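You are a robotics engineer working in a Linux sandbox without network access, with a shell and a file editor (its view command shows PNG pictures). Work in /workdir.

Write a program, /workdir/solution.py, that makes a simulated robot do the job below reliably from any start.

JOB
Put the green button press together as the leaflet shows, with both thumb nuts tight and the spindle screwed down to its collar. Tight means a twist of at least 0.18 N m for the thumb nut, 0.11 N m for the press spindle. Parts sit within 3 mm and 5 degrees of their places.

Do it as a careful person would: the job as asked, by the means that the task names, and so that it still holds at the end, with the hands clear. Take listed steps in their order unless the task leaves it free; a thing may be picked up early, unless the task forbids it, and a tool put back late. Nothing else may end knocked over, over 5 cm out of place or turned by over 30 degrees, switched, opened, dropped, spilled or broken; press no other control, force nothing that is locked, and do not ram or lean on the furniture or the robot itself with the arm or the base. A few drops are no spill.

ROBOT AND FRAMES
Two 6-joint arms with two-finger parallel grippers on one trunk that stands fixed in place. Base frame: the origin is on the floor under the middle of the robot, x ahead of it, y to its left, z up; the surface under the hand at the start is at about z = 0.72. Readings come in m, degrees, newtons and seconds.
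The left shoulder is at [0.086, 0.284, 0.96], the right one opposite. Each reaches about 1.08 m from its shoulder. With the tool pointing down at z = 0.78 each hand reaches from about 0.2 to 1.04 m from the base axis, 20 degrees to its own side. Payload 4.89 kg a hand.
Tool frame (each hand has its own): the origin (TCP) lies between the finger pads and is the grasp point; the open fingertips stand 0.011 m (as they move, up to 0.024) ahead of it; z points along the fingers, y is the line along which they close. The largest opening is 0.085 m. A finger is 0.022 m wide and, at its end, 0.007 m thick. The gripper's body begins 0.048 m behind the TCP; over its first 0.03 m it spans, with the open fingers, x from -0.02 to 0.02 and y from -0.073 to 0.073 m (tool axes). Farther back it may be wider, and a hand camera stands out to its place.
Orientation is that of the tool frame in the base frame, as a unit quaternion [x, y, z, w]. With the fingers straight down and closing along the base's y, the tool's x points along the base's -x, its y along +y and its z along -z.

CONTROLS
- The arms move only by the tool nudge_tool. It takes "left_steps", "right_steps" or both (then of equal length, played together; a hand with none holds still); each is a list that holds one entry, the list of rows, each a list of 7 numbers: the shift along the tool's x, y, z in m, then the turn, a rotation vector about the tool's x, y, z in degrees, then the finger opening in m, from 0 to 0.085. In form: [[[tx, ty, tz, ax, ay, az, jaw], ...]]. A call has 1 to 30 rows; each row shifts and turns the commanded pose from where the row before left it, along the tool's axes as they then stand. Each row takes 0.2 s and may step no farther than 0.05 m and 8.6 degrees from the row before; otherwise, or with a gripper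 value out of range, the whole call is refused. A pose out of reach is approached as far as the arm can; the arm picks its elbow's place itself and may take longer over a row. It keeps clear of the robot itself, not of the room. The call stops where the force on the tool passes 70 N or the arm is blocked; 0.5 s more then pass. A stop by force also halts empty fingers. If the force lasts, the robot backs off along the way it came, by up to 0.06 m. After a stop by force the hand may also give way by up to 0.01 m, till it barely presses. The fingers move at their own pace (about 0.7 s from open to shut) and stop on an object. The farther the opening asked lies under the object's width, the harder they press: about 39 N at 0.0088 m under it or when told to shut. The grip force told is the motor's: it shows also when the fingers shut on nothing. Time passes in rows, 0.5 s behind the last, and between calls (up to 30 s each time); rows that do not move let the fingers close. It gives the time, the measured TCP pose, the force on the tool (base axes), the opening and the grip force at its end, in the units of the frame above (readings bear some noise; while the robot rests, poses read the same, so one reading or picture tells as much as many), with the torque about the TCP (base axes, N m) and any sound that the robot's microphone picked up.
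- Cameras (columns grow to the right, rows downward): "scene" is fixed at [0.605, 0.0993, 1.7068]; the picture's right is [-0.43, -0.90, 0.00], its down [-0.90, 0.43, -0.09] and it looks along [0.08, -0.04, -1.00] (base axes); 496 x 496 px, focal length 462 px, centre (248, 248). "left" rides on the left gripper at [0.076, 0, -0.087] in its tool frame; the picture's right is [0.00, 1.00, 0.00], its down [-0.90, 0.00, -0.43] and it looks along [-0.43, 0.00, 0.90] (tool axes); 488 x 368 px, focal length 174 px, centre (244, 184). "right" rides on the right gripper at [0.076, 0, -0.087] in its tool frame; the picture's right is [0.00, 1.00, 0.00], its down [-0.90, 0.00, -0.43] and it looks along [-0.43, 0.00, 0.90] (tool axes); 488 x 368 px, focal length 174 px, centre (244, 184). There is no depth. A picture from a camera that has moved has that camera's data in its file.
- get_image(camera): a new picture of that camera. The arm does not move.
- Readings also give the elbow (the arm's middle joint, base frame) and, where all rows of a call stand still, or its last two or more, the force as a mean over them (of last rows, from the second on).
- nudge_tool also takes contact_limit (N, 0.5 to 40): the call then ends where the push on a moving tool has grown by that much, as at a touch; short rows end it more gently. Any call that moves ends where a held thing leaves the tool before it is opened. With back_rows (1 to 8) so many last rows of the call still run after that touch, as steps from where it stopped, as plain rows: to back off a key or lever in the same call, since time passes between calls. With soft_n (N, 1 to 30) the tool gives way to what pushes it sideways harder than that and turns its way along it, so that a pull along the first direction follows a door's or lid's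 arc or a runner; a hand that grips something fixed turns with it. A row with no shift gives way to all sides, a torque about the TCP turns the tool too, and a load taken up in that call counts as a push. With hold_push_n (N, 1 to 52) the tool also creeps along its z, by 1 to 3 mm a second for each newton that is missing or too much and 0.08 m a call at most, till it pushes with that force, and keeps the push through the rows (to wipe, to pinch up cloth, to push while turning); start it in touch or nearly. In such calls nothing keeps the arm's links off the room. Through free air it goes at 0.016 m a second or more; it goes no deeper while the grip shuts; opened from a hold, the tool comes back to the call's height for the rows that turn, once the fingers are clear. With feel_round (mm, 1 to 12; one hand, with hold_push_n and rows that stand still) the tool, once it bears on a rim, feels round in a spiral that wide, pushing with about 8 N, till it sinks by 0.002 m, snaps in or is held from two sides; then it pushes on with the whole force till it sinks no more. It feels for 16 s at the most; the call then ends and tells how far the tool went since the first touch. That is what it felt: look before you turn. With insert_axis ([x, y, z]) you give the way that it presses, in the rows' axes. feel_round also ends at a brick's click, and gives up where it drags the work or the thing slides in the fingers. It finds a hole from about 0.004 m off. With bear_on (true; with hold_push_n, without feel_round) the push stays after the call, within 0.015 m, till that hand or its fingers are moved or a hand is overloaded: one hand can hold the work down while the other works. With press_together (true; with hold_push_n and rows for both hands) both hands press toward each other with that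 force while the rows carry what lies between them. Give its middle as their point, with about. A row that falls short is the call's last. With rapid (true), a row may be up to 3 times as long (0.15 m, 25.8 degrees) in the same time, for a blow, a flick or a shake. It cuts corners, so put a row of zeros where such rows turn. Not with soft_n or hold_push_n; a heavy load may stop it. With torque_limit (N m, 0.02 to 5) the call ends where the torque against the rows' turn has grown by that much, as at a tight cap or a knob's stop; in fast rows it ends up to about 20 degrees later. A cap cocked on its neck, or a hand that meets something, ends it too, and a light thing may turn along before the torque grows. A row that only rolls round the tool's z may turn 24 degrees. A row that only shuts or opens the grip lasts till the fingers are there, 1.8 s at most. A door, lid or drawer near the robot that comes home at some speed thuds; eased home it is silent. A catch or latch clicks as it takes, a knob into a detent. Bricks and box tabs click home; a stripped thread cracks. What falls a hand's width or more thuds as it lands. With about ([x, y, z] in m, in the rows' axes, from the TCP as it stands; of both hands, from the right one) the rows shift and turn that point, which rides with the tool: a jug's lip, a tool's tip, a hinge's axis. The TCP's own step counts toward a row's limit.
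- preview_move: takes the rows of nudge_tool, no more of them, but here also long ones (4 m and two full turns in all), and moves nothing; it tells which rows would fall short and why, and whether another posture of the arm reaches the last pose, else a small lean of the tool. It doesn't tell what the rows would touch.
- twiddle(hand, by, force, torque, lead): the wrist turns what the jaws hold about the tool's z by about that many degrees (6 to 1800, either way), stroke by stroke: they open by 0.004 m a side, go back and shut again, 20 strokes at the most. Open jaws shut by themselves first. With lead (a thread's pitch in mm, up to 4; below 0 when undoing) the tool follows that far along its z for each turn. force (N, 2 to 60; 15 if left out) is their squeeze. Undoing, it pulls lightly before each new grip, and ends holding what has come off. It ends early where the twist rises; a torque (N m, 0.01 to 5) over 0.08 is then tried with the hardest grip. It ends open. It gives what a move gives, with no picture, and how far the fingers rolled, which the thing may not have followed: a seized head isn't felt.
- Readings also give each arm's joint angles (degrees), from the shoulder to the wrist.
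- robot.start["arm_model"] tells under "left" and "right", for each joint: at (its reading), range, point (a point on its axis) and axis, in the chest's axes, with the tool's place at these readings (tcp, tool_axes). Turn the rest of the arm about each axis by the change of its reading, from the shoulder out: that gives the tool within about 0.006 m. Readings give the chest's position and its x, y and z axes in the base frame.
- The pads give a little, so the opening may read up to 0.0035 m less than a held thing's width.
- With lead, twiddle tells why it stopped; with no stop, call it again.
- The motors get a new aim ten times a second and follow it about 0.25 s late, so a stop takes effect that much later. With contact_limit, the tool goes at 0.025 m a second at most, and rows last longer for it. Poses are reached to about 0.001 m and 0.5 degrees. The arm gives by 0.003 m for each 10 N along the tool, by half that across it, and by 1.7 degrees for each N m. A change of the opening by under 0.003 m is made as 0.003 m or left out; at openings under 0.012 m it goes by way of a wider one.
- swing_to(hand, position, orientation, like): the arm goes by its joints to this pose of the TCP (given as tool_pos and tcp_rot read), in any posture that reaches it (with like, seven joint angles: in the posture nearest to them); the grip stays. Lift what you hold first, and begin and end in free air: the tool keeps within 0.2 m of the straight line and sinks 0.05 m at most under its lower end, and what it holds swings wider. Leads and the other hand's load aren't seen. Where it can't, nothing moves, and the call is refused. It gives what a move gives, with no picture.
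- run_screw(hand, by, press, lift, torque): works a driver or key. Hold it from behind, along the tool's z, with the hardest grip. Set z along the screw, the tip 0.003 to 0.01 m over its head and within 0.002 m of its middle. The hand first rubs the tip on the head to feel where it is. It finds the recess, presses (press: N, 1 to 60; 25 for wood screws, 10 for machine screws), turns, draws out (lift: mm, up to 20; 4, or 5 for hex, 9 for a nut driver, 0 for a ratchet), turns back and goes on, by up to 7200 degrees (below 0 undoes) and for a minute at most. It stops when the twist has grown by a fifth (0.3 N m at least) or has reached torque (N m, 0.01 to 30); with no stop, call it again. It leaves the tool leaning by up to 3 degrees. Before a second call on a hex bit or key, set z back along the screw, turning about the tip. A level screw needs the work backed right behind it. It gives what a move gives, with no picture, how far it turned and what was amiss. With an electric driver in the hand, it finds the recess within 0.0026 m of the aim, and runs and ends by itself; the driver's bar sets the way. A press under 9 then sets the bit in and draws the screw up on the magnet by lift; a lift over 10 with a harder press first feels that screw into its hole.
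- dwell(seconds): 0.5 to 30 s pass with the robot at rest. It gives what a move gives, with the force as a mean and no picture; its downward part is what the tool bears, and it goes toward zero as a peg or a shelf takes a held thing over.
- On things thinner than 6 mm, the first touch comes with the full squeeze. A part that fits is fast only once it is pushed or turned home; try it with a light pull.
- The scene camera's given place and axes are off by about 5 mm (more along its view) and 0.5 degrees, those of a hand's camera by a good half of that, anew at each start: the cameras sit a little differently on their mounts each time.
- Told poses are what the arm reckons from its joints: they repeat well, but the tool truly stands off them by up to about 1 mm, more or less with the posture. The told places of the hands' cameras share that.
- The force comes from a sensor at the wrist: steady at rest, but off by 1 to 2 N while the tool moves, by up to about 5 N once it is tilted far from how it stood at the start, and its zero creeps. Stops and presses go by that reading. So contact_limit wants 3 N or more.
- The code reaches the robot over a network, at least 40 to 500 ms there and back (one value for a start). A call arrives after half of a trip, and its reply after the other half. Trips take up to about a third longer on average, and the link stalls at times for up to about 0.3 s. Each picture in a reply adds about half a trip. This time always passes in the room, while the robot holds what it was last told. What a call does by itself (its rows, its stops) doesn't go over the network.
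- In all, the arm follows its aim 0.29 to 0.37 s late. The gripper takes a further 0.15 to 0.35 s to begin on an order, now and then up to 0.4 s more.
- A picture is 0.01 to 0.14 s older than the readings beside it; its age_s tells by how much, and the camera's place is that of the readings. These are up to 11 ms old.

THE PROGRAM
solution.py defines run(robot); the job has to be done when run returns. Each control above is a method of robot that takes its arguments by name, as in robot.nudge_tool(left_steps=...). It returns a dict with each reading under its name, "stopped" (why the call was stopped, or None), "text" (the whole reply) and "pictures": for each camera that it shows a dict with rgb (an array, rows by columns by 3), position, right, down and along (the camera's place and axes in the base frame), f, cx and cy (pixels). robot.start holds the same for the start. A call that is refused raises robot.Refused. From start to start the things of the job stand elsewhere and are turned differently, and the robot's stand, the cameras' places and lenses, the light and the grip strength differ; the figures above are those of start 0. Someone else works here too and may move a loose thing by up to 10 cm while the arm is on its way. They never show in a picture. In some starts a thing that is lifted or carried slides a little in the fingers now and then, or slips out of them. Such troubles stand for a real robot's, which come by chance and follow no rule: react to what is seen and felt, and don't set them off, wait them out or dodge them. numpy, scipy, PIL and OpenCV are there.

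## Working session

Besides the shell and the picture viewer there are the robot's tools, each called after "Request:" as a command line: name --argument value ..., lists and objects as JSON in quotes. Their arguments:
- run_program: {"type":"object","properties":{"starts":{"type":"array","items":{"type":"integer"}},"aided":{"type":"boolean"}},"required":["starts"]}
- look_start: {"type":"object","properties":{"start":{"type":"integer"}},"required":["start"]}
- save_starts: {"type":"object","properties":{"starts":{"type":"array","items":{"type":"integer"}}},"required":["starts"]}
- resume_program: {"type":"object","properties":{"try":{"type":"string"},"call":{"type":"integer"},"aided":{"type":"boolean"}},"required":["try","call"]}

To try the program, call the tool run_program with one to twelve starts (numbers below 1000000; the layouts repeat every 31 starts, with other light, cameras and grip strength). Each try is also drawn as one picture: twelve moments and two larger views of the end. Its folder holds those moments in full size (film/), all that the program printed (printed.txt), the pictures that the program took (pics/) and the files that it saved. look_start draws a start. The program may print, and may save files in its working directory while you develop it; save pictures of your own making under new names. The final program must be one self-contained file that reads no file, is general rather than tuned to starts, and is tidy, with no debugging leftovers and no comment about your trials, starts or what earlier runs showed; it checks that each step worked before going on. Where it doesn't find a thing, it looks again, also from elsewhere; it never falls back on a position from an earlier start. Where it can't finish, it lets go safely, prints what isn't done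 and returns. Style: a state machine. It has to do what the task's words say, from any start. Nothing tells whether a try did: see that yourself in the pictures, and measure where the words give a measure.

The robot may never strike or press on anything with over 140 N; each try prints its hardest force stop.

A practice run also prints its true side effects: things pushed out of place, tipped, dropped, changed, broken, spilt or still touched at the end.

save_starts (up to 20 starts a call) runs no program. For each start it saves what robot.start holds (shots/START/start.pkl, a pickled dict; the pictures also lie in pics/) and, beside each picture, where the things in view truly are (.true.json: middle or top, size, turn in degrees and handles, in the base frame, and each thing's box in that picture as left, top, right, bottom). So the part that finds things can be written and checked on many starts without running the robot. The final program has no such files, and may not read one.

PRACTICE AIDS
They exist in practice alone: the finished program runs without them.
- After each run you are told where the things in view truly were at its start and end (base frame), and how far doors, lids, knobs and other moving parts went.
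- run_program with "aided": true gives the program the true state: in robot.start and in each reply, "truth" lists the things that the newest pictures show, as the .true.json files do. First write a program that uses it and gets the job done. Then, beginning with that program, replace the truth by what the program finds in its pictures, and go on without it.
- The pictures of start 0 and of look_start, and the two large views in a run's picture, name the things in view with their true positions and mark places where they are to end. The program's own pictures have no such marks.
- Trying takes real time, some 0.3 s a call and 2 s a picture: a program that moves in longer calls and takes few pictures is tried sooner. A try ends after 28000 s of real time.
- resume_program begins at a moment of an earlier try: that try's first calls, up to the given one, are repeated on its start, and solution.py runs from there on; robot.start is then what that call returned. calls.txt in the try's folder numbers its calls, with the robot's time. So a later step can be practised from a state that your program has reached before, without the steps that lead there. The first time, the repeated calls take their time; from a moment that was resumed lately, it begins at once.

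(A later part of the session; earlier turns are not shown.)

View /workdir/tmp/m0.png

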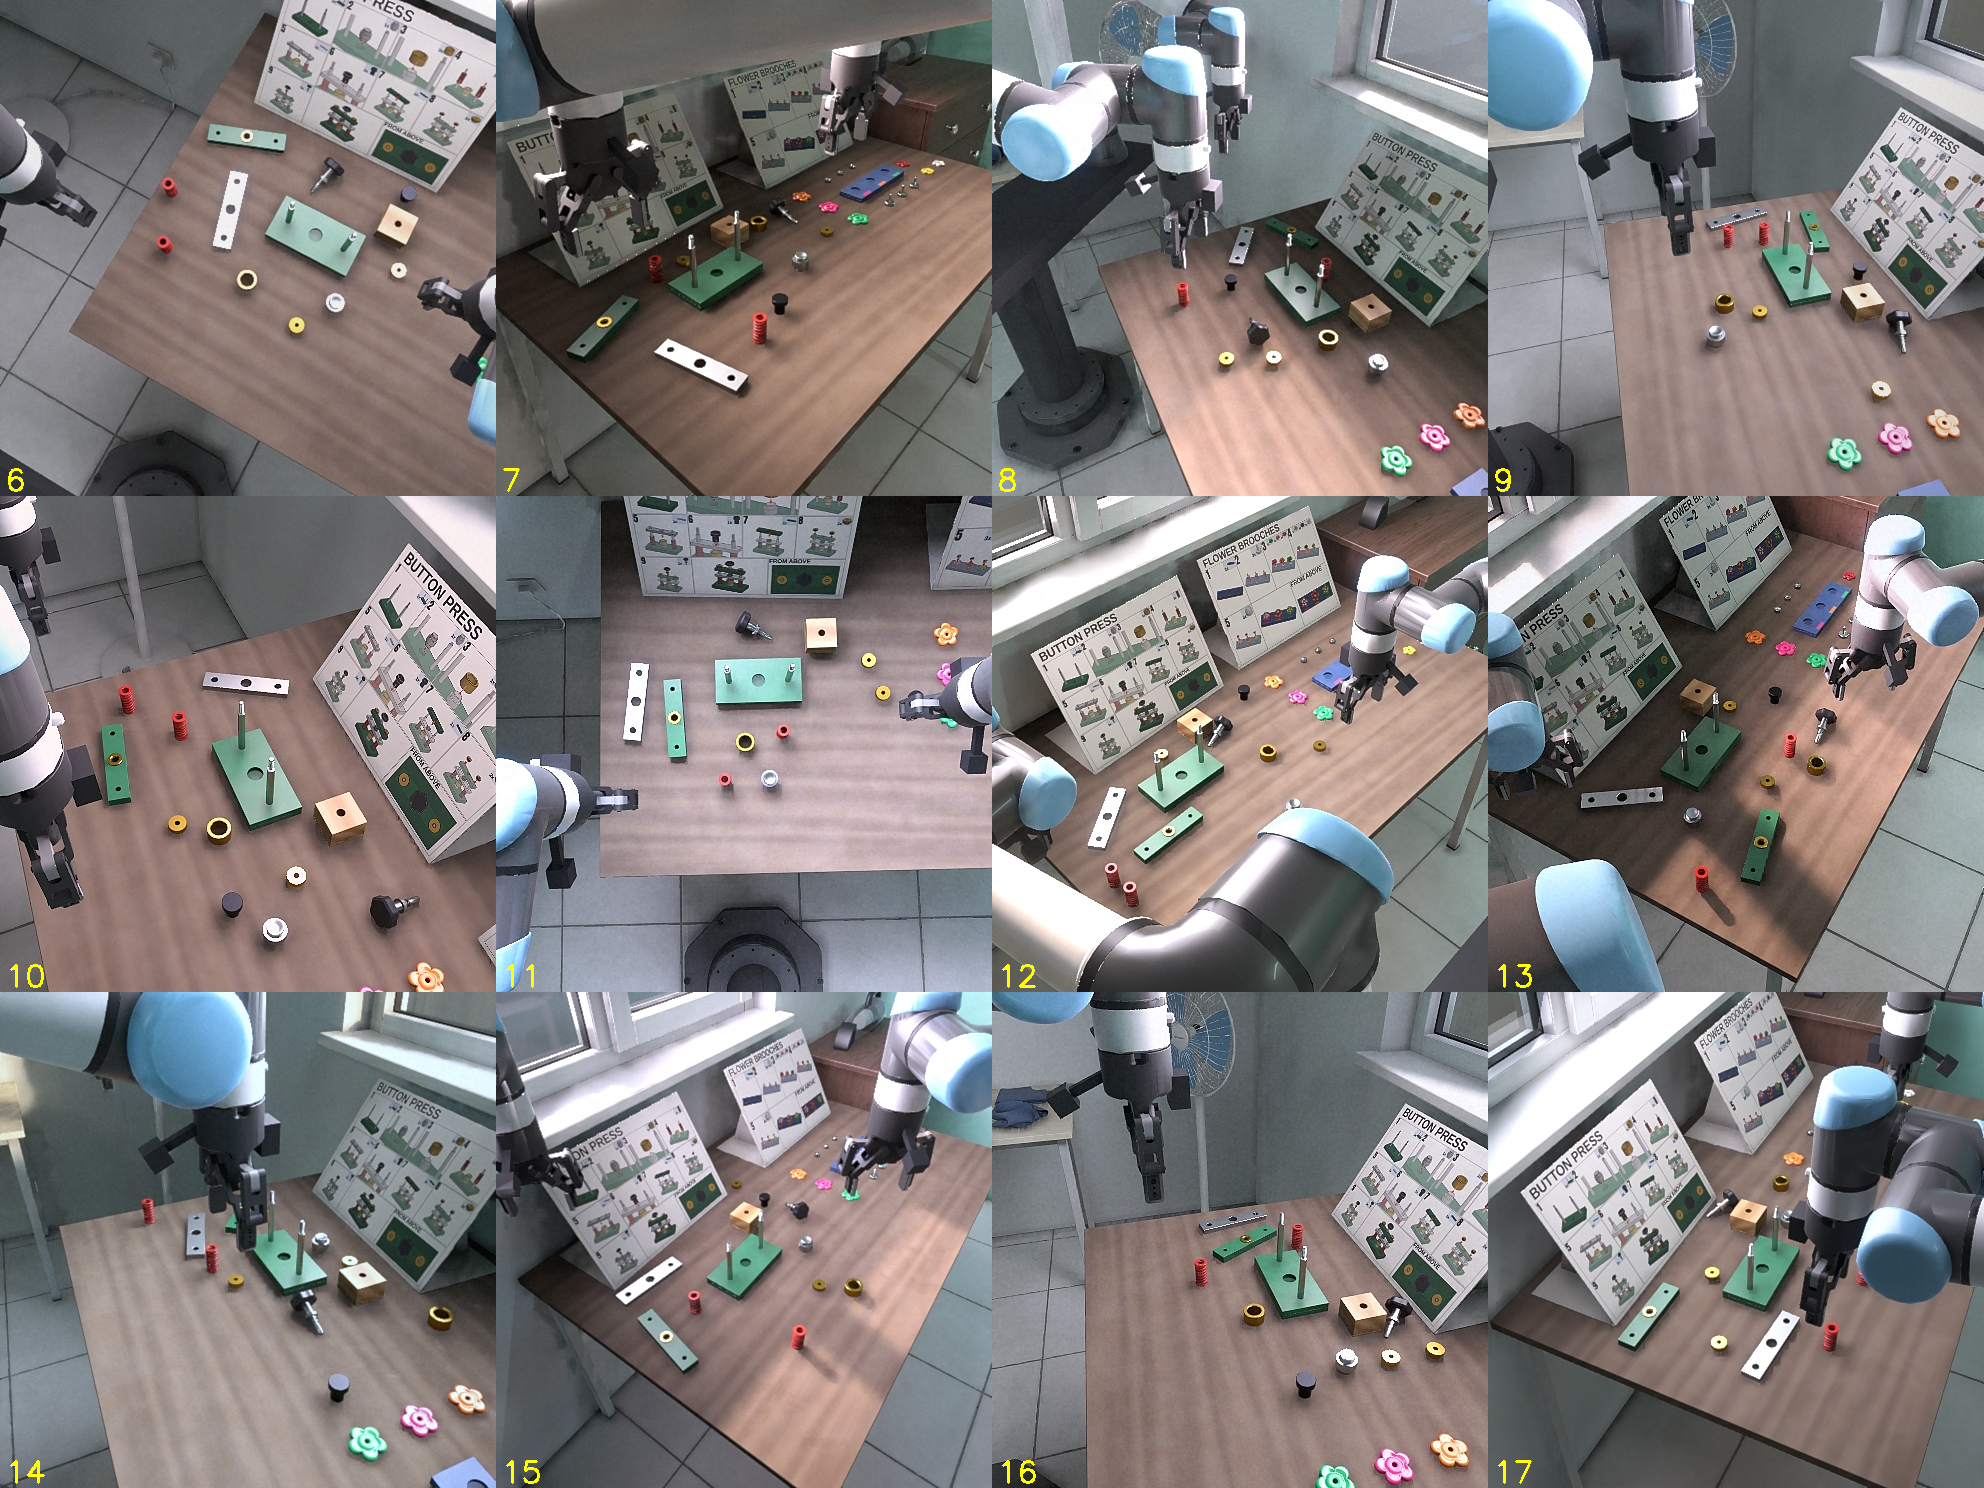

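View /workdir/tmp/m1.png

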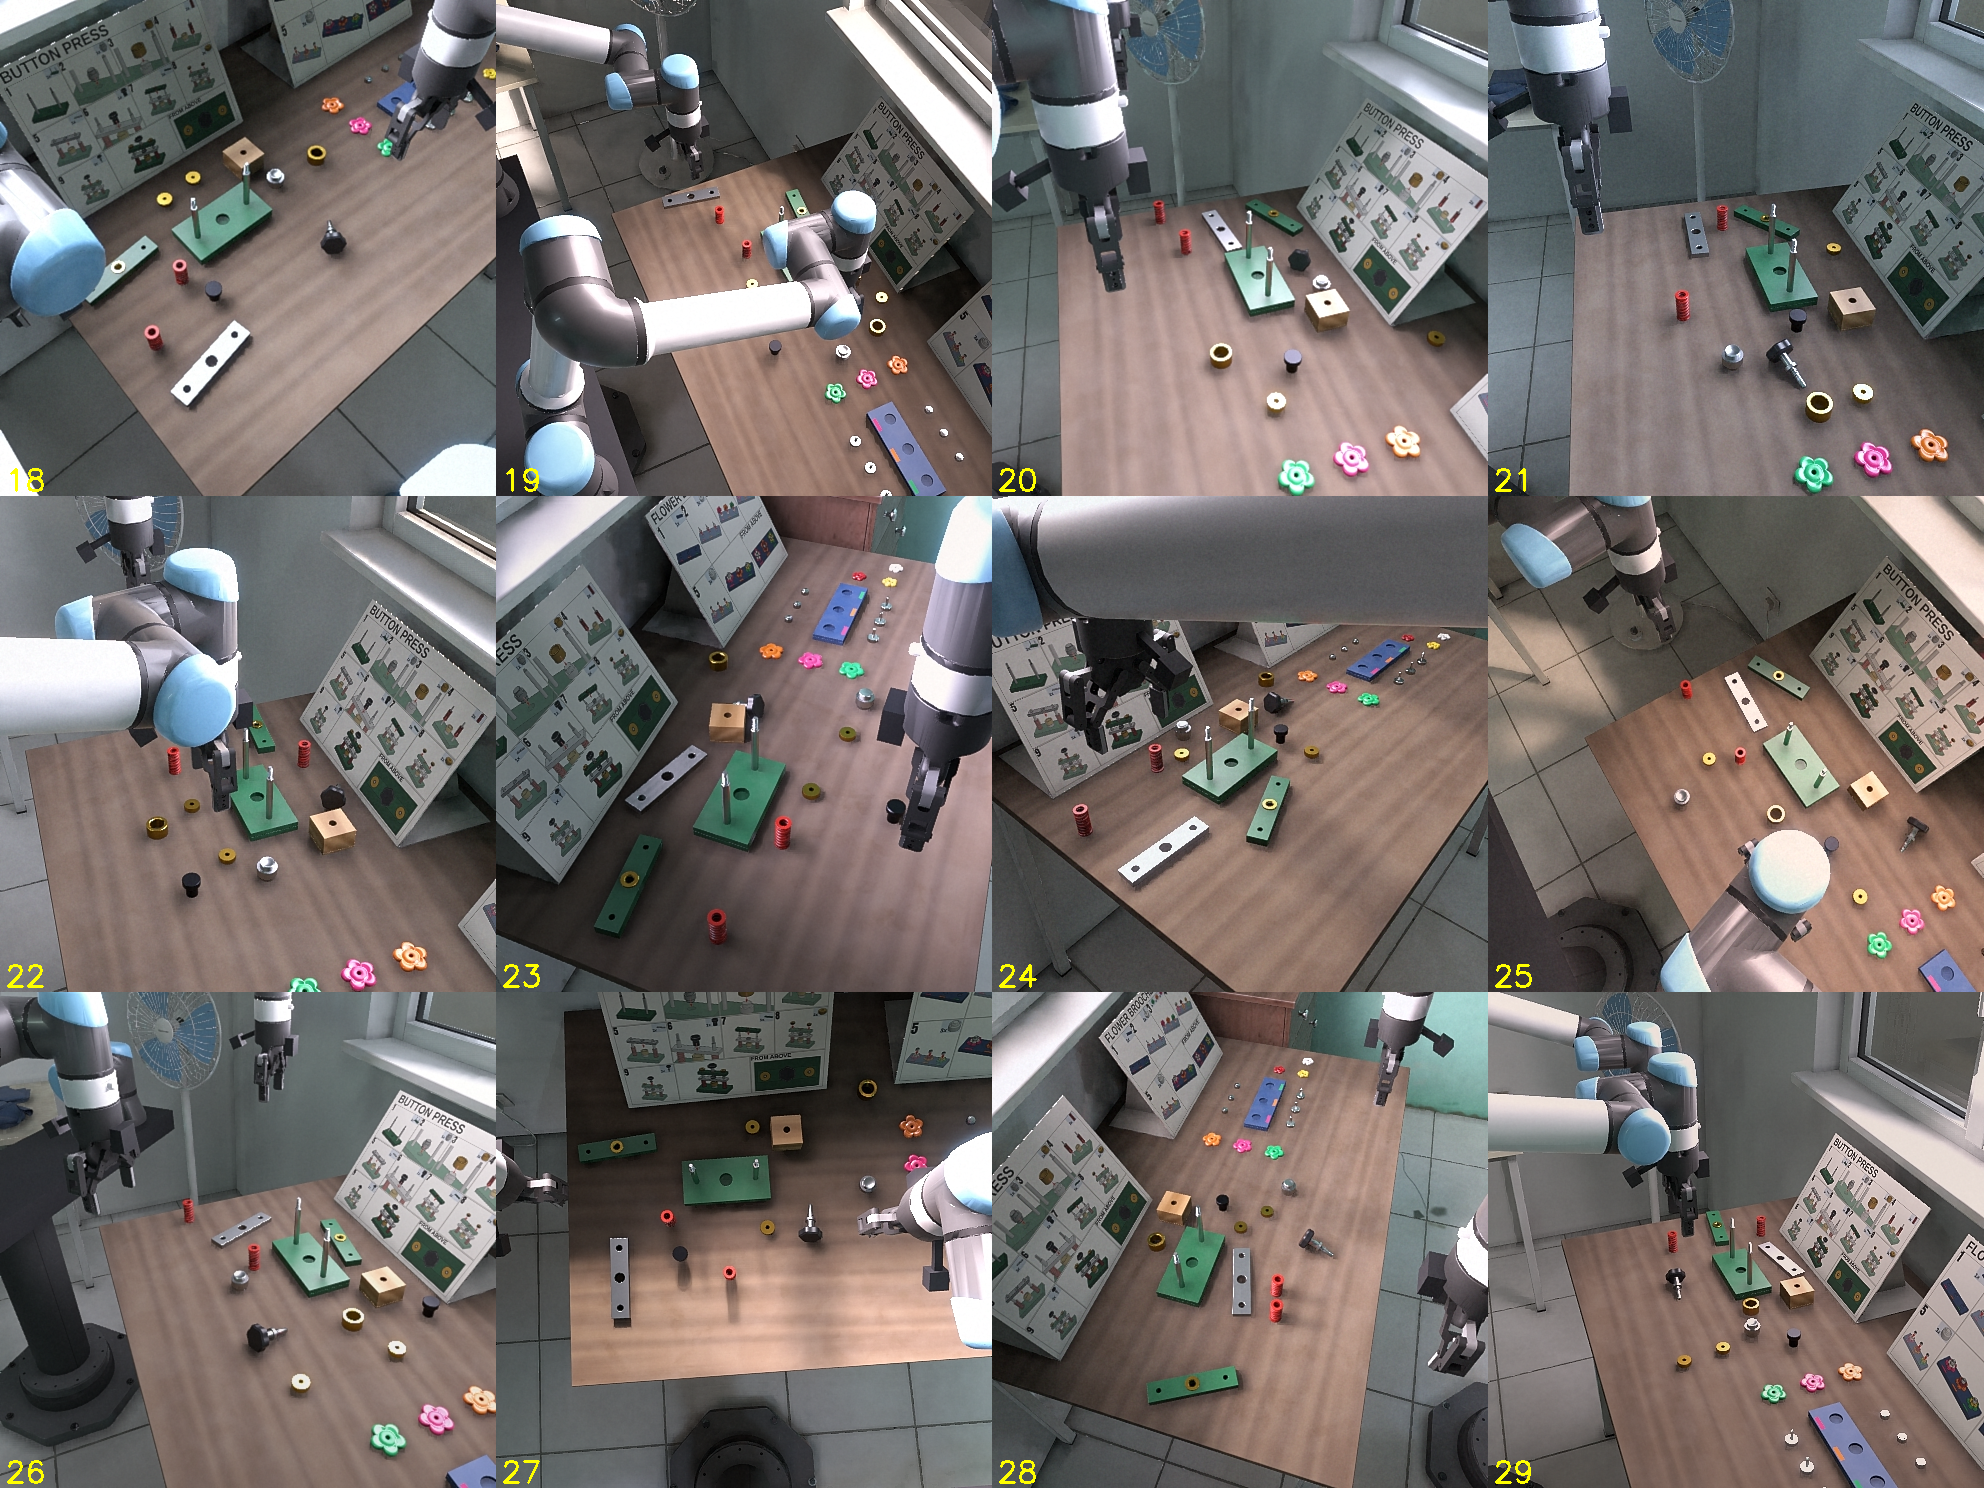

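```bash
cd /workdir; cat > tmp/lay.py <<'E'
import json, numpy as np, pickle
import matplotlib
E
python3 -c "import matplotlib; print(matplotlib.__version__)"; python3 -c "import torch" ; python3 -c "import sklearn"; python3 -c "import numba"; python3 -c "import mujoco"; which gcc g++ cc clang; pip list 2>/dev/null
python3 -c "
import json, numpy as np, pickle
for s in range(40):
    T={}
    for c in ('scene','right','left'):
        d=json.load(open(f'shots/{s}/pics/000_{c}.true.json'))
        for t in d['things']:
            T[(t['name'],tuple(t['centre']))]=t
    st=pickle.load(open(f'shots/{s}/start.pkl','rb'))
    ab={'lower die':'LD','die ring':'RG','die spring':'SP','ram plate':'RAM','upper die':'UD','press bridge':'BR','thumb nut':'NUT','press spindle':'SPI','spindle block':'BLK','press base':'BASE'}
    out=sorted((ab[t['name']],t['centre'][0],t['centre'][1],t['yaw']) for t in T.values() if t['name'] in ab)
    print(s,' '.join(f'{a}({x:.2f},{y:.2f}'+(f',{w:.0f})' if a in('BASE','RAM','BR','SPI') else ')') for a,x,y,w in out), 'L',np.round(st['left_tool_pos'],2),'R',np.round(st['right_tool_pos'],2))
"
```

```text
0 BASE(0.79,0.07,-90) BLK(0.88,-0.06) BR(0.92,0.17,114) LD(0.74,-0.14) NUT(0.61,-0.14) NUT(0.90,-0.15) RAM(0.79,0.28,-91) RG(0.64,0.14) SP(0.65,0.22) SP(0.68,0.30) SPI(0.71,0.03,-30) UD(0.62,0.05) L [0.65 0.4  0.99] R [ 0.67 -0.21  0.98]
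1 BASE(0.73,0.03,-90) BLK(0.82,-0.10) BR(0.81,0.25,139) LD(0.76,-0.23) NUT(0.58,-0.10) NUT(0.76,-0.30) RAM(0.63,0.27,-24) RG(0.74,-0.13) SP(0.57,0.17) SP(0.64,-0.06) SPI(0.87,-0.00,66) UD(0.86,-0.23) L [0.58 0.34 1.02] R [ 0.58 -0.18  1.07]
2 BASE(0.73,-0.07,-90) BLK(0.82,-0.20) BR(0.80,0.15,94) LD(0.64,-0.08) NUT(0.83,-0.07) NUT(0.85,-0.35) RAM(0.71,0.13,-106) RG(0.75,-0.27) SP(0.65,0.01) SP(0.83,-0.13) SPI(0.48,-0.25,-78) UD(0.58,-0.23) L [0.65 0.24 1.06] R [ 0.66 -0.33  1.05]
3 BASE(0.83,-0.03,-90) BR(0.93,0.17,11) LD(0.59,0.04) NUT(0.59,-0.21) NUT(0.64,-0.16) RAM(0.71,-0.02,57) RG(0.94,0.04) SP(0.76,0.17) SP(0.97,0.11) SPI(0.83,-0.27,-170) UD(0.94,-0.24) L [0.53 0.2  1.03] R [ 0.54 -0.17  1.  ]
4 BASE(0.79,0.03,-90) BR(0.56,0.19,-28) LD(0.78,-0.25) NUT(0.80,-0.14) NUT(0.92,-0.21) RAM(0.84,0.23,118) RG(0.70,0.10) SP(0.70,0.02) SP(0.87,0.06) SPI(0.65,-0.12,39) UD(0.75,0.17) L [0.69 0.27 0.97] R [ 0.59 -0.31  1.07]
5 BASE(0.79,-0.03,-90) BLK(0.88,-0.15) BR(0.75,0.13,6) LD(0.67,0.03) NUT(0.59,-0.21) NUT(0.74,-0.34) RAM(0.62,0.23,172) RG(0.86,-0.34) SP(0.67,-0.03) SP(0.89,0.17) SPI(0.95,-0.28,-63) UD(0.66,-0.22) L [0.66 0.38 1.06] R [ 0.7  -0.23  0.97]
6 BASE(0.79,-0.03,-90) BLK(0.88,-0.15) BR(0.91,0.19,-70) LD(0.68,-0.12) NUT(0.61,-0.07) NUT(0.80,-0.20) RAM(0.75,0.15,-164) RG(0.64,0.05) SP(0.63,0.22) SP(0.73,0.27) SPI(0.90,0.01,133) UD(0.95,-0.15) L [0.57 0.31 1.03] R [ 0.7  -0.26  1.  ]
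7 BASE(0.79,0.12,-90) BLK(0.88,-0.01) BR(0.83,0.36,109) LD(0.69,-0.02) NUT(0.72,-0.17) NUT(0.88,0.13) RAM(0.64,0.31,-169) RG(0.86,-0.09) SP(0.61,0.19) SP(0.88,0.20) SPI(0.84,-0.16,174) UD(0.63,0.11) L [0.66 0.42 1.02] R [ 0.64 -0.07  1.  ]
8 BASE(0.79,0.04,-45) BR(0.71,0.27,-26) LD(0.97,-0.12) NUT(0.69,-0.19) NUT(0.77,-0.16) RAM(0.60,0.18,96) RG(0.87,-0.08) SP(0.54,-0.06) SP(0.83,0.12) SPI(0.71,-0.09,-171) UD(0.62,0.02) L [0.54 0.28 0.97] R [ 0.63 -0.19  1.  ]
9 BR(0.94,0.07,80) LD(0.63,-0.21) NUT(0.73,-0.17) NUT(0.86,-0.39) RAM(0.78,0.18,-169) RG(0.67,-0.12) SP(0.73,0.08) SP(0.81,0.07) SPI(0.96,-0.30,-110) UD(0.97,-0.12) L [0.61 0.28 1.03] R [ 0.56 -0.29  1.04]
10 BASE(0.83,0.07,-90) BR(0.63,0.19,-100) LD(0.76,-0.18) NUT(0.69,0.04) NUT(0.82,-0.12) RAM(0.90,0.28,150) RG(0.74,0.00) SP(0.68,0.31) SP(0.75,0.21) SPI(0.94,-0.21,-20) UD(0.72,-0.13) L [0.58 0.33 0.97] R [ 0.54 -0.16  1.07]
11 BASE(0.83,-0.03,-90) BLK(0.93,-0.15) BR(0.76,0.15,-176) LD(0.64,-0.04) NUT(0.80,-0.28) NUT(0.87,-0.25) RAM(0.80,0.23,-6) RG(0.71,0.01) SP(0.63,0.05) SP(0.73,-0.07) SPI(0.94,-0.02,-117) UD(0.79,-0.34) L [0.6  0.21 1.07] R [ 0.72 -0.29  1.  ]
12 BASE(0.83,-0.07,-90) BR(0.74,0.05,91) LD(0.60,-0.18) NUT(0.69,-0.37) NUT(0.92,-0.09) RAM(0.86,0.11,-54) RG(0.75,-0.27) SP(0.67,0.20) SP(0.73,0.20) SPI(0.88,-0.23,157) UD(0.94,-0.37) L [0.68 0.37 1.01] R [ 0.54 -0.29  1.  ]
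13 BASE(0.86,0.04,-45) BR(0.60,-0.01,150) LD(0.69,0.10) NUT(0.75,-0.07) NUT(0.97,-0.05) RAM(0.78,0.22,81) RG(0.76,-0.18) SP(0.55,0.11) SP(0.81,-0.14) SPI(0.86,-0.22,176) UD(0.97,-0.15) L [0.62 0.34 1.01] R [ 0.67 -0.2   1.03]
14 BASE(0.79,-0.03,-90) BLK(0.88,-0.15) BR(0.79,0.18,50) LD(0.88,-0.01) NUT(0.68,-0.05) NUT(0.90,-0.08) RAM(0.66,0.14,-109) RG(0.95,-0.28) SP(0.58,0.24) SP(0.65,0.02) SPI(0.75,-0.19,-90) UD(0.71,-0.34) L [0.55 0.31 1.02] R [ 0.59 -0.25  1.  ]
15 BASE(0.71,-0.10,-45) BLK(0.87,-0.13) BR(0.54,0.09,33) LD(0.75,-0.25) NUT(0.63,-0.25) NUT(1.03,-0.12) RAM(0.71,0.12,-52) RG(0.61,-0.32) SP(0.49,-0.17) SP(0.61,0.03) SPI(0.90,-0.26,24) UD(0.94,-0.19) L [0.63 0.25 1.02] R [ 0.58 -0.3   1.03]
16 BASE(0.79,-0.03,-90) BR(0.74,0.14,-153) LD(0.80,-0.25) NUT(0.88,-0.25) NUT(0.96,-0.26) RAM(0.74,0.23,-171) RG(0.69,-0.10) SP(0.62,0.03) SP(0.85,0.10) SPI(0.92,-0.18,-137) UD(0.72,-0.28) L [0.58 0.28 1.05] R [ 0.53 -0.18  1.07]
17 BASE(0.79,-0.03,-90) BLK(0.88,-0.15) BR(0.93,0.17,-91) LD(0.80,-0.19) NUT(0.78,0.17) NUT(0.87,0.02) RAM(0.70,0.13,-94) RG(0.86,-0.31) SP(0.60,-0.10) SP(0.60,0.09) SPI(0.95,-0.17,29) UD(0.68,-0.09) L [0.57 0.28 1.06] R [ 0.63 -0.23  1.04]
18 BASE(0.79,-0.03,-90) BLK(0.88,-0.15) BR(0.83,0.18,-84) LD(0.80,-0.17) NUT(0.90,0.03) NUT(0.91,-0.05) RAM(0.58,0.17,-80) RG(0.79,-0.28) SP(0.67,0.22) SP(0.74,0.11) SPI(0.63,-0.16,-117) UD(0.68,0.09) L [0.7  0.31 0.98] R [ 0.56 -0.22  1.02]
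19 BASE(0.73,-0.03,-90) BLK(0.82,-0.15) BR(0.82,0.08,84) LD(0.72,-0.34) NUT(0.60,-0.07) NUT(0.88,-0.25) RAM(0.57,0.26,170) RG(0.83,-0.32) SP(0.61,0.16) SP(0.63,0.02) SPI(0.68,-0.16,116) UD(0.57,-0.27) L [0.54 0.16 0.99] R [ 0.66 -0.34  1.02]
20 BR(0.90,0.23,-64) LD(0.90,-0.04) NUT(0.72,-0.26) NUT(1.04,-0.22) RAM(0.76,0.21,-83) RG(0.66,-0.14) SP(0.63,0.30) SP(0.67,0.17) SPI(0.90,0.06,50) UD(0.77,-0.20) L [0.6  0.38 1.04] R [ 0.52 -0.21  1.04]
21 BR(0.86,0.22,-54) LD(0.70,-0.16) NUT(0.87,-0.27) NUT(0.97,0.08) RAM(0.70,0.21,86) RG(0.80,-0.28) SP(0.64,-0.04) SP(0.77,0.23) SPI(0.78,-0.20,-71) UD(0.82,-0.11) L [0.52 0.34 1.03] R [ 0.53 -0.19  1.06]
22 BASE(0.79,0.07,-90) BLK(0.88,-0.06) BR(0.87,0.30,-96) LD(0.74,-0.10) NUT(0.67,0.10) NUT(0.69,-0.04) RAM(0.78,0.29,-114) RG(0.59,0.07) SP(0.67,0.23) SP(0.92,0.16) SPI(0.93,0.04,23) UD(0.61,-0.09) L [0.65 0.34 1.04] R [ 0.63 -0.16  1.01]
23 BASE(0.83,0.12,-90) BR(0.93,0.33,-85) LD(0.71,-0.18) NUT(0.71,-0.08) NUT(0.73,0.07) RAM(0.97,0.12,73) RG(1.01,-0.19) SP(0.75,0.18) SP(0.78,0.35) SPI(0.92,-0.08,-58) UD(0.60,0.07) L [0.58 0.3  1.03] R [ 0.55 -0.1   1.07]
24 BASE(0.79,0.03,-90) BLK(0.88,-0.10) BR(0.66,0.07,-68) LD(0.93,0.01) NUT(0.69,-0.11) NUT(0.89,0.06) RAM(0.73,0.25,86) RG(0.94,-0.28) SP(0.87,0.30) SP(0.90,0.11) SPI(0.84,-0.22,-101) UD(0.77,-0.11) L [0.69 0.31 1.03] R [ 0.69 -0.28  1.05]
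25 BASE(0.79,0.07,-90) BLK(0.88,-0.06) BR(0.87,0.29,113) LD(0.52,0.15) NUT(0.62,0.20) NUT(0.73,-0.23) RAM(0.77,0.28,-96) RG(0.68,0.01) SP(0.66,0.37) SP(0.68,0.16) SPI(0.89,-0.18,-157) UD(0.74,-0.11) L [0.62 0.37 1.06] R [ 0.55 -0.13  1.03]
26 BASE(0.79,0.04,-45) BR(0.82,0.15,-54) LD(0.68,-0.07) NUT(0.86,-0.25) NUT(0.99,-0.12) RAM(0.60,0.11,-113) RG(0.91,-0.09) SP(0.47,0.10) SP(0.68,-0.00) SPI(0.79,-0.18,90) UD(1.03,-0.01) L [0.6  0.28 1.  ] R [ 0.52 -0.21  0.97]
27 BASE(0.79,-0.03,-90) BLK(0.88,-0.15) BR(0.87,0.20,-85) LD(0.76,-0.31) NUT(0.68,-0.10) NUT(0.90,-0.09) RAM(0.60,0.20,-1) RG(0.96,-0.33) SP(0.59,-0.02) SP(0.71,0.09) SPI(0.69,-0.19,-7) UD(0.64,0.07) L [0.7  0.27 1.02] R [ 0.61 -0.28  1.05]
28 BR(0.85,0.27,-152) LD(0.79,-0.25) NUT(0.82,-0.17) NUT(0.87,-0.10) RAM(0.82,0.03,-73) RG(1.03,-0.01) SP(0.74,0.09) SP(0.75,0.03) SPI(0.69,-0.10,137) UD(0.93,-0.15) L [0.52 0.21 1.04] R [ 0.64 -0.31  1.01]
29 BASE(0.79,-0.03,-90) BLK(0.88,-0.15) BR(0.80,0.20,-99) LD(0.73,-0.23) NUT(0.57,-0.28) NUT(0.65,-0.27) RAM(0.90,0.00,100) RG(0.76,-0.16) SP(0.66,0.15) SP(0.91,0.14) SPI(0.62,-0.03,-110) UD(0.80,-0.30) L [0.64 0.22 0.99] R [ 0.58 -0.26  1.06]
30 BASE(0.79,0.04,-45) BR(0.63,-0.03,-112) LD(0.66,-0.15) NUT(0.80,-0.14) NUT(1.00,-0.04) RAM(0.60,0.18,-141) RG(0.69,0.16) SP(0.52,-0.00) SP(0.74,-0.13) SPI(0.99,-0.15,-120) UD(0.89,-0.15) L [0.62 0.18 1.05] R [ 0.52 -0.31  1.  ]
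31 BASE(0.79,0.07,-90) BLK(0.88,-0.06) BR(0.92,0.17,114) LD(0.74,-0.14) NUT(0.61,-0.14) NUT(0.90,-0.15) RAM(0.79,0.28,-91) RG(0.64,0.14) SP(0.65,0.22) SP(0.68,0.30) SPI(0.71,0.03,-30) UD(0.62,0.05) L [0.53 0.33 0.99] R [ 0.55 -0.11  1.04]
32 BASE(0.73,0.03,-90) BLK(0.82,-0.10) BR(0.81,0.25,139) LD(0.76,-0.23) NUT(0.58,-0.10) NUT(0.76,-0.30) RAM(0.63,0.27,-24) RG(0.74,-0.13) SP(0.57,0.17) SP(0.64,-0.06) SPI(0.87,-0.00,66) UD(0.86,-0.23) L [0.68 0.39 1.01] R [ 0.62 -0.22  0.98]
33 BASE(0.73,-0.07,-90) BLK(0.82,-0.20) BR(0.80,0.15,94) LD(0.64,-0.08) NUT(0.83,-0.07) NUT(0.85,-0.35) RAM(0.71,0.13,-106) RG(0.75,-0.27) SP(0.65,0.01) SP(0.83,-0.13) SPI(0.48,-0.25,-78) UD(0.58,-0.23) L [0.65 0.19 0.98] R [ 0.59 -0.25  1.05]
34 BASE(0.83,-0.03,-90) BLK(0.93,-0.15) BR(0.93,0.17,11) LD(0.59,0.04) NUT(0.59,-0.21) NUT(0.64,-0.16) RAM(0.71,-0.02,57) RG(0.94,0.04) SP(0.76,0.17) SP(0.97,0.11) SPI(0.83,-0.27,-170) UD(0.94,-0.24) L [0.61 0.2  1.08] R [ 0.69 -0.22  1.02]
35 BASE(0.79,0.03,-90) BR(0.56,0.19,-28) LD(0.78,-0.25) NUT(0.80,-0.14) NUT(0.92,-0.21) RAM(0.84,0.23,118) RG(0.70,0.10) SP(0.70,0.02) SP(0.87,0.06) SPI(0.65,-0.12,39) UD(0.75,0.17) L [0.61 0.31 1.05] R [ 0.54 -0.16  1.03]
36 BASE(0.79,-0.03,-90) BR(0.75,0.13,6) LD(0.67,0.03) NUT(0.59,-0.21) NUT(0.74,-0.34) RAM(0.62,0.23,172) RG(0.86,-0.34) SP(0.67,-0.03) SP(0.89,0.17) SPI(0.95,-0.28,-63) UD(0.66,-0.22) L [0.55 0.22 0.99] R [ 0.53 -0.19  1.05]
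37 BASE(0.79,-0.03,-90) BLK(0.88,-0.15) BR(0.91,0.19,-70) LD(0.68,-0.12) NUT(0.61,-0.07) NUT(0.80,-0.20) RAM(0.75,0.15,-164) RG(0.64,0.05) SP(0.63,0.22) SP(0.73,0.27) SPI(0.90,0.01,133) UD(0.95,-0.15) L [0.52 0.22 0.99] R [ 0.56 -0.22  1.  ]
38 BASE(0.79,0.12,-90) BLK(0.88,-0.01) BR(0.83,0.36,109) LD(0.69,-0.02) NUT(0.72,-0.17) NUT(0.88,0.13) RAM(0.64,0.31,-169) RG(0.86,-0.09) SP(0.61,0.19) SP(0.88,0.20) SPI(0.84,-0.16,174) UD(0.63,0.11) L [0.53 0.38 1.03] R [ 0.56 -0.07  1.03]
39 BASE(0.79,0.04,-45) BR(0.71,0.27,-26) LD(0.97,-0.12) NUT(0.69,-0.19) NUT(0.77,-0.16) RAM(0.60,0.18,96) RG(0.87,-0.08) SP(0.54,-0.06) SP(0.83,0.12) SPI(0.71,-0.09,-171) UD(0.62,0.02) L [0.68 0.29 1.02] R [ 0.57 -0.21  1.06]Traceback (most recent call last):
  File "<string>", line 1, in <module>
    import matplotlib; print(matplotlib.__version__)
    ^^^^^^^^^^^^^^^^^
ModuleNotFoundError: No module named 'matplotlib'
Traceback (most recent call last):
  File "<string>", line 1, in <module>
    import torch
ModuleNotFoundError: No module named 'torch'
Traceback (most recent call last):
  File "<string>", line 1, in <module>
    import sklearn
ModuleNotFoundError: No module named 'sklearn'
Traceback (most recent call last):
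  File "<string>", line 1, in <module>
    import numba
ModuleNotFoundError: No module named 'numba'
which: no gcc in (/usr/local/sbin:/usr/local/bin:/usr/sbin:/usr/bin:/sbin:/bin)
which: no g++ in (/usr/local/sbin:/usr/local/bin:/usr/sbin:/usr/bin:/sbin:/bin)
which: no cc in (/usr/local/sbin:/usr/local/bin:/usr/sbin:/usr/bin:/sbin:/bin)
which: no clang in (/usr/local/sbin:/usr/local/bin:/usr/sbin:/usr/bin:/sbin:/bin)
```

```bash
cd /workdir; mkdir -p dev; cat > dev/motion.py <<'E'
import math, pickle, time
import numpy as np
import cv2
from scipy.spatial.transform import Rotation as Rot

def down(yaw):
    """Tool pointing down; yaw 0: closing along base y, camera on the robot's side."""
    return Rot.from_euler('z', yaw, degrees=True).as_matrix() @ np.diag([-1., 1., -1.])

class Arm:
    def __init__(s, bot, side):
        s.bot, s.side = bot, side
        s.jaw = 0.085
    @property
    def p(s): return np.array(s.bot.last[s.side + '_tool_pos'], float)
    @property
    def R(s): return Rot.from_quat(s.bot.last[s.side + '_tcp_rot']).as_matrix()
    def rows(s, way, step=0.045, turn=8.0, jaw=None):
        jaw = s.jaw if jaw is None else jaw
        p, R = s.p, s.R
        out = []
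        for q, Q in way:
            q = np.array(q, float)
            rv = Rot.from_matrix(R.T @ Q).as_rotvec()
            n = max(1, math.ceil(max(np.linalg.norm(q - p) / step, np.degrees(np.linalg.norm(rv)) / turn)))
            d = (q - p) / n
            for i in range(n):
                out.append([*(R.T @ d), *np.degrees(rv / n), jaw])
                R = R @ Rot.from_rotvec(rv / n).as_matrix()
            p = q
        return [[float(v) for v in r] for r in out]
    def play(s, rows, **kw):
        for i in range(0, len(rows), 30):
            r = s.bot.call('nudge_tool', **{s.side + '_steps': [rows[i:i + 30]]}, **kw)
            if r['stopped']: break
        s.jaw = rows[-1][6]
        return r
    def go(s, p, R=None, jaw=None, step=0.045, **kw):
        return s.play(s.rows([(p, s.R if R is None else R)], step=step, jaw=jaw), **kw)
    def grip(s, jaw):
        return s.play([[0, 0, 0, 0, 0, 0, jaw]])

class Bot:
    def __init__(s, robot):
        s.robot = robot
        s.last = dict(robot.start)
        s.L, s.R = Arm(s, 'left'), Arm(s, 'right')
        s.log = []
    def call(s, name, **kw):
        r = getattr(s.robot, name)(**kw)
        s.last.update(r)
        return r
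    def snap(s, cam, tag):
        r = s.call('get_image', camera=cam)
        s.log.append((tag, cam, dict(s.last)))
        return r
    def save(s):
        pickle.dump(s.log, open('log.pkl', 'wb'))
E
cat > dev/e1.py <<'E'
def run(robot):
    b = Bot(robot)
    print(robot.start.keys())
    import os, sys; print(os.getcwd(), os.listdir('.'), os.cpu_count())
    t=time.time()
    r = b.L.go([0.55, 0.45, 1.05])
    print(time.time()-t, r.keys(), r['text'], r['pictures'].keys())
    t=time.time()
    r = b.snap('left','a')
    print(time.time()-t, r.keys(), r['text'], r['pictures'].keys())
    # leaflet
    for y in (0.17, 0.0):
        R = Rot.from_euler('y', -35, degrees=True).as_matrix() @ down(0)
        r = b.R.go([0.93, y, 0.98], R)
        print(r['text'])
        b.snap('right', 'leaf')
    r = b.R.go([0.8, 0.0, 1.0], down(0))
    b.save()
E
cat dev/motion.py dev/e1.py > solution.py
```

```text
(no output)
```

Request:
run_program --starts '[0]' --aided true

```text
start 0: the program ran to its end; ended at 8 s after 7 calls; force stops 0; side effects: none; picture: runs/004_start0/film.png
truly, at the start (base frame, m): lower die middle [0.739, -0.137, 0.737], turned 42.0 degrees; die ring middle [0.644, 0.135, 0.731], turned -59.0 degrees; die spring middle [0.683, 0.302, 0.746], turned 93.0 degrees; die spring middle [0.646, 0.219, 0.746], turned -175.0 degrees; ram plate middle [0.794, 0.283, 0.726], turned -91.0 degrees; upper die middle [0.616, 0.052, 0.737], turned -95.0 degrees; press bridge middle [0.917, 0.165, 0.73], turned 114.0 degrees; thumb nut middle [0.897, -0.154, 0.727], turned 64.0 degrees; thumb nut middle [0.615, -0.137, 0.727], turned 125.0 degrees; press spindle middle [0.707, 0.03, 0.736], turned -30.0 degrees; large flower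 button middle [0.705, -0.319, 0.724], turned 106.0 degrees; large flower button middle [0.789, -0.321, 0.724], turned -125.0 degrees; brooch back middle [0.69, -0.44, 0.735], turned -95.0 degrees; large flower button middle [0.876, -0.32, 0.724], turned 4.0 degrees; spindle block middle [0.875, -0.055, 0.74], turned -90.0 degrees; press base middle [0.785, 0.075, 0.788], turned -90.0 degrees
truly, at the end (base frame, m): lower die middle [0.739, -0.137, 0.737], turned 42.0 degrees; die ring middle [0.644, 0.135, 0.731], turned -59.0 degrees; die spring middle [0.683, 0.302, 0.746], turned 93.0 degrees; die spring middle [0.646, 0.219, 0.746], turned -175.0 degrees; ram plate middle [0.794, 0.283, 0.726], turned -91.0 degrees; upper die middle [0.616, 0.052, 0.737], turned -95.0 degrees; press bridge middle [0.917, 0.165, 0.73], turned 114.0 degrees; thumb nut middle [0.897, -0.154, 0.727], turned 64.0 degrees; thumb nut middle [0.615, -0.137, 0.727], turned 125.0 degrees; press spindle middle [0.707, 0.03, 0.736], turned -30.0 degrees; press base middle [0.785, 0.075, 0.788], turned -90.0 degrees; spindle block middle [0.875, -0.055, 0.74], turned -90.0 degrees; press leaflet middle [1.08, 0.086, 0.853], turned -90.0 degrees; large flower button middle [0.789, -0.321, 0.724], turned -125.0 degrees; large flower button middle [0.876, -0.32, 0.724], turned 4.0 degrees; large flower button middle [0.705, -0.319, 0.724], turned 106.0 degrees
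 -0.1]
left_moment: [0.04, -0.04, 0.0]
left_width: 0.0853
left_gripper_force: 0.2
left_joint angles: [-19.5, -1.3, 0.0, 105.0, 103.9, 89.9, -19.5]
left_elbow: [0.0531, 0.4099, 1.3848]
right_tool_pos: [0.6659, -0.2055, 0.9805]
right_tcp_rot: [0.001, 1.0, 0.0, 0.0]
right_contact_force: [0.0, -0.2, 0.3]
right_moment: [0.02, -0.01, 0.0]
right_width: 0.0853
right_gripper_force: 0.1
right_joint angles: [7.4, 22.0, 0.0, 87.6, 109.6, 90.0, 7.5]
right_elbow: [0.2169, -0.392, 1.3539]
left joints allow a turn about the tool's z of: [150.0, -190.0]
chest position: [-0.0001, 0.0, 0.9602]
chest axes: [[1.0, 0.0001, 0.0001], [-0.0001, 1.0, 0.0], [-0.0001, 0.0, 1.0]] dict_keys([])
0.9499905109405518 dict_keys(['stopped', 'text', 'taken', 'truth', 'pictures']) taken dict_keys(['left'])
time_s: 4.4
left_tool_pos: [0.5502, 0.4502, 1.05]
left_tcp_rot: [0.0, 1.0, 0.0, 0.0]
left_contact_force: [0.2, 0.5, -0.8]
left_moment: [-0.07, 0.03, 0.0]
left_width: 0.0853
left_gripper_force: 0.0
left_joint angles: [-19.3, -1.1, 0.0, 104.8, 103.7, 90.0, -19.4]
left_elbow: [0.054, 0.4108, 1.385]
right_tool_pos: [0.8957, 0.1225, 0.9797]
right_tcp_rot: [0.0, 0.964, -0.001, 0.265]
right_contact_force: [-0.7, 0.8, -0.2]
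right_moment: [-0.06, -0.11, -0.07]
right_width: 0.0853
right_gripper_force: 0.1
right_joint angles: [28.7, 76.0, 0.0, 2.4, 105.8, 104.2, 25.2]
right_elbow: [0.4181, -0.216, 1.0631]
right hand out of reach, approached as far as the arm can: row 10 (row 10: joint 3 at its end (1 is at the shoulder); short by 0.017 m and 1.0 degrees)
right joints allow a turn about the tool's z of: [150.0, -200.0]
chest position: [0.0001, 0.0, 0.9602]
chest axes: [[1.0, 0.0001, -0.0001], [-0.0001, 1.0, 0.0], [0.0001, 0.0, 1.0]]
time_s: 6.1
left_tool_pos: [0.55, 0.4497, 1.0499]
left_tcp_rot: [0.001, 1.0, 0.0, 0.0]
left_contact_force: [-0.3, 0.8, -0.1]
left_moment: [-0.12, -0.04, 0.0]
left_width: 0.0853
left_gripper_force: 0.1
left_joint angles: [-19.3, -1.2, 0.0, 104.9, 103.7, 90.0, -19.4]
left_elbow: [0.054, 0.4108, 1.385]
right_tool_pos: [0.9304, 0.0005, 0.9796]
right_tcp_rot: [-0.001, 0.953, 0.002, 0.301]
right_contact_force: [-1.1, 1.4, -0.2]
right_moment: [-0.1, -0.14, -0.15]
right_width: 0.0853
right_gripper_force: 0.0
right_joint angles: [20.7, 58.2, 0.0, 40.8, 132.4, 101.5, 17.1]
right_elbow: [0.3959, -0.2861, 1.1839]
right joints allow a turn about the tool's z of: [150.0, -190.0]
chest position: [-0.0, -0.0001, 0.9602]
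chest axes: [[1.0, -0.0001, 0.0], [0.0001, 1.0, 0.0], [0.0, 0.0, 1.0]]
```

```bash
cd /workdir; ls -R runs/004_start0; head -c 1500 runs/004_start0/printed.txt; cat runs/004_start0/calls.txt | cut -c1-300; python3 -c "
import pickle,cv2,numpy as np
L=pickle.load(open('runs/004_start0/log.pkl','rb'))
ims=[cv2.resize(l[2]['pictures'][l[1]]['rgb'][:,:,::-1],None,fx=2,fy=2,interpolation=cv2.INTER_CUBIC) for l in L[1:]]
cv2.imwrite('tmp/m.png',np.hstack(ims))
print(L[-1][2].keys())
print(L[-1][2]['truth'])
"
```

```text
runs/004_start0:
calls.txt
film
film.png
log.pkl
pics
printed.txt
solution.py

runs/004_start0/film:
00_0s.png
01_0s.png
02_0s.png
03_6s.png
04_6s.png
05_6s.png
06_6s.png
07_6s.png
08_6s.png
09_8s.png
10_8s.png
11_8s.png

runs/004_start0/pics:
000_left.json
000_left.png
000_right.json
000_right.png
000_scene.json
000_scene.png
002_left.json
002_left.png
004_right.json
004_right.png
007_right.json
007_right.png
dict_keys(['stopped', 'text', 'time_s', 'left_tool_pos', 'left_tcp_rot', 'left_contact_force', 'left_moment', 'left_width', 'left_gripper_force', 'left_joint angles', 'left_elbow', 'right_tool_pos', 'right_tcp_rot', 'right_contact_force', 'right_moment', 'right_width', 'right_gripper_force', 'right_joint angles', 'right_elbow', 'chest position', 'chest axes', 'truth', 'pictures', 'arm_model'])
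/workdir/runs/004_start0 ['.link', 'solution.py', 'printed.txt', 'pics'] 2
1.1853563785552979 dict_keys(['stopped', 'text', 'time_s', 'left_tool_pos', 'left_tcp_rot', 'left_contact_force', 'left_moment', 'left_width', 'left_gripper_force', 'left_joint angles', 'left_elbow', 'right_tool_pos', 'right_tcp_rot', 'right_contact_force', 'right_moment', 'right_width', 'right_gripper_force', 'right_joint angles', 'right_elbow', "left joints allow a turn about the tool's z of", 'chest position', 'chest axes', 'truth', 'pictures']) time_s: 1.4
left_tool_pos: [0.5498, 0.4505, 1.0502]
left_tcp_rot: [0.0, 1.0, -0.001, 0.002]
left_contact_force: [-0.3, -0.2, -0.1]
left_moment: [0.04, -0.04, 0.0]
left_width: 0.0853
left_gripper_force: 0.2
left_joint angles: [-19.5, -1.3, 0.0, 105.0, 103.9, 89.9, -19.5]
left_elbow: [0.0531, 0.4099, 1.3848]
right_tool_pos: [0.6659, -0.2055, 0.9805]
right_tcp_rot: [0.001, 1.0, 0.0, 0.0]
right_contact_force: [0.0, -0.2, 0.3]
right_moment: [0.02, -0.01, 0.0]
right_width: 0.0853
right_gripper_force: 0.1
right_joint angles: [7.4, 22.0, 0.0, 87.6, 109.6, 90.0, 7.5]
right_elbo1 1.4 s nudge_tool
2 1.5 s get_image
3 4.4 s nudge_tool
4 4.5 s get_image
5 6.1 s nudge_tool
6 6.2 s get_image
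7 8.1 s nudge_tool
dict_keys(['stopped', 'text', 'time_s', 'left_tool_pos', 'left_tcp_rot', 'left_contact_force', 'left_moment', 'left_width', 'left_gripper_force', 'left_joint angles', 'left_elbow', 'right_tool_pos', 'right_tcp_rot', 'right_contact_force', 'right_moment', 'right_width', 'right_gripper_force', 'right_joint angles', 'right_elbow', 'chest position', 'chest axes', 'truth', 'pictures', 'arm_model', "left joints allow a turn about the tool's z of", 'taken', 'right hand out of reach, approached as far as the arm can', "right joints allow a turn about the tool's z of"])
[{'name': 'lower die', 'centre': [0.739, -0.137, 0.737], 'size': [0.034, 0.034, 0.034], 'yaw': 42.0, 'tilt': 0, 'foot_top_z': [0.72, 0.754]}, {'name': 'die ring', 'centre': [0.644, 0.135, 0.731], 'size': [0.038, 0.038, 0.022], 'yaw': -59.0, 'tilt': 0, 'foot_top_z': [0.72, 0.742]}, {'name': 'die spring', 'centre': [0.683, 0.302, 0.746], 'size': [0.024, 0.024, 0.052], 'yaw': 93.0, 'tilt': 0, 'foot_top_z': [0.72, 0.772]}, {'name': 'die spring', 'centre': [0.646, 0.219, 0.746], 'size': [0.024, 0.024, 0.052], 'yaw': -175.0, 'tilt': 0, 'foot_top_z': [0.72, 0.772]}, {'name': 'ram plate', 'centre': [0.794, 0.283, 0.726], 'size': [0.16, 0.036, 0.012], 'yaw': -91.0, 'tilt': 0, 'foot_top_z': [0.72, 0.732]}, {'name': 'upper die', 'centre': [0.616, 0.052, 0.737], 'size': [0.03, 0.03, 0.034], 'yaw': -95.0, 'tilt': 0, 'foot_top_z': [0.72, 0.754]}, {'name': 'press bridge', 'centre': [0.917, 0.165, 0.73], 'size': [0.16, 0.036, 0.02], 'yaw': 114.0, 'tilt': 0, 'foot_top_z': [0.72, 0.74]}, {'name': 'thumb nut', 'centre': [0.897, -0.154, 0.727], 'size': [0.03, 0.03, 0.015], 'yaw': 64.0, 'tilt': 0, 'foot_top_z': [0.72, 0.735]}, {'name': 'thumb nut', 'centre': [0.615, -0.137, 0.727], 'size': [0.03, 0.03, 0.015], 'yaw':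 125.0, 'tilt': 0, 'foot_top_z': [0.72, 0.735]}, {'name': 'press spindle', 'centre': [0.707, 0.03, 0.736], 'size': [0.047, 0.047, 0.076], 'yaw': -30.0, 'tilt': 72, 'foot_top_z': [0.693, 0.779]}, {'name': 'press leaflet', 'centre': [1.08, 0.086, 0.853], 'size': [0.42, 0.193, 0.265], 'yaw': -90.0, 'tilt': 0, 'foot_top_z': [0.72, 0.985]}, {'name': 'spindle block', 'centre': [0.875, -0.055, 0.74], 'size': [0.06, 0.06, 0.04], 'yaw': -90.0, 'tilt': 0, 'foot_top_z': [0.72, 0.76]}, {'name': 'press base', 'centre': [0.785, 0.075, 0.788], 'size': [0.176, 0.09, 0.136], 'yaw': -90.0, 'tilt': 0, 'foot_top_z': [0.72, 0.855]}, {'name': 'large flower button', 'centre': [0.876, -0.32, 0.724], 'size': [0.048, 0.05, 0.008], 'yaw': 4.0, 'tilt': 0, 'foot_top_z': [0.72, 0.728]}, {'name': 'large flower button', 'centre': [0.789, -0.321, 0.724], 'size': [0.048, 0.05, 0.008], 'yaw': -125.0, 'tilt': 0, 'foot_top_z': [0.72, 0.728]}]
```

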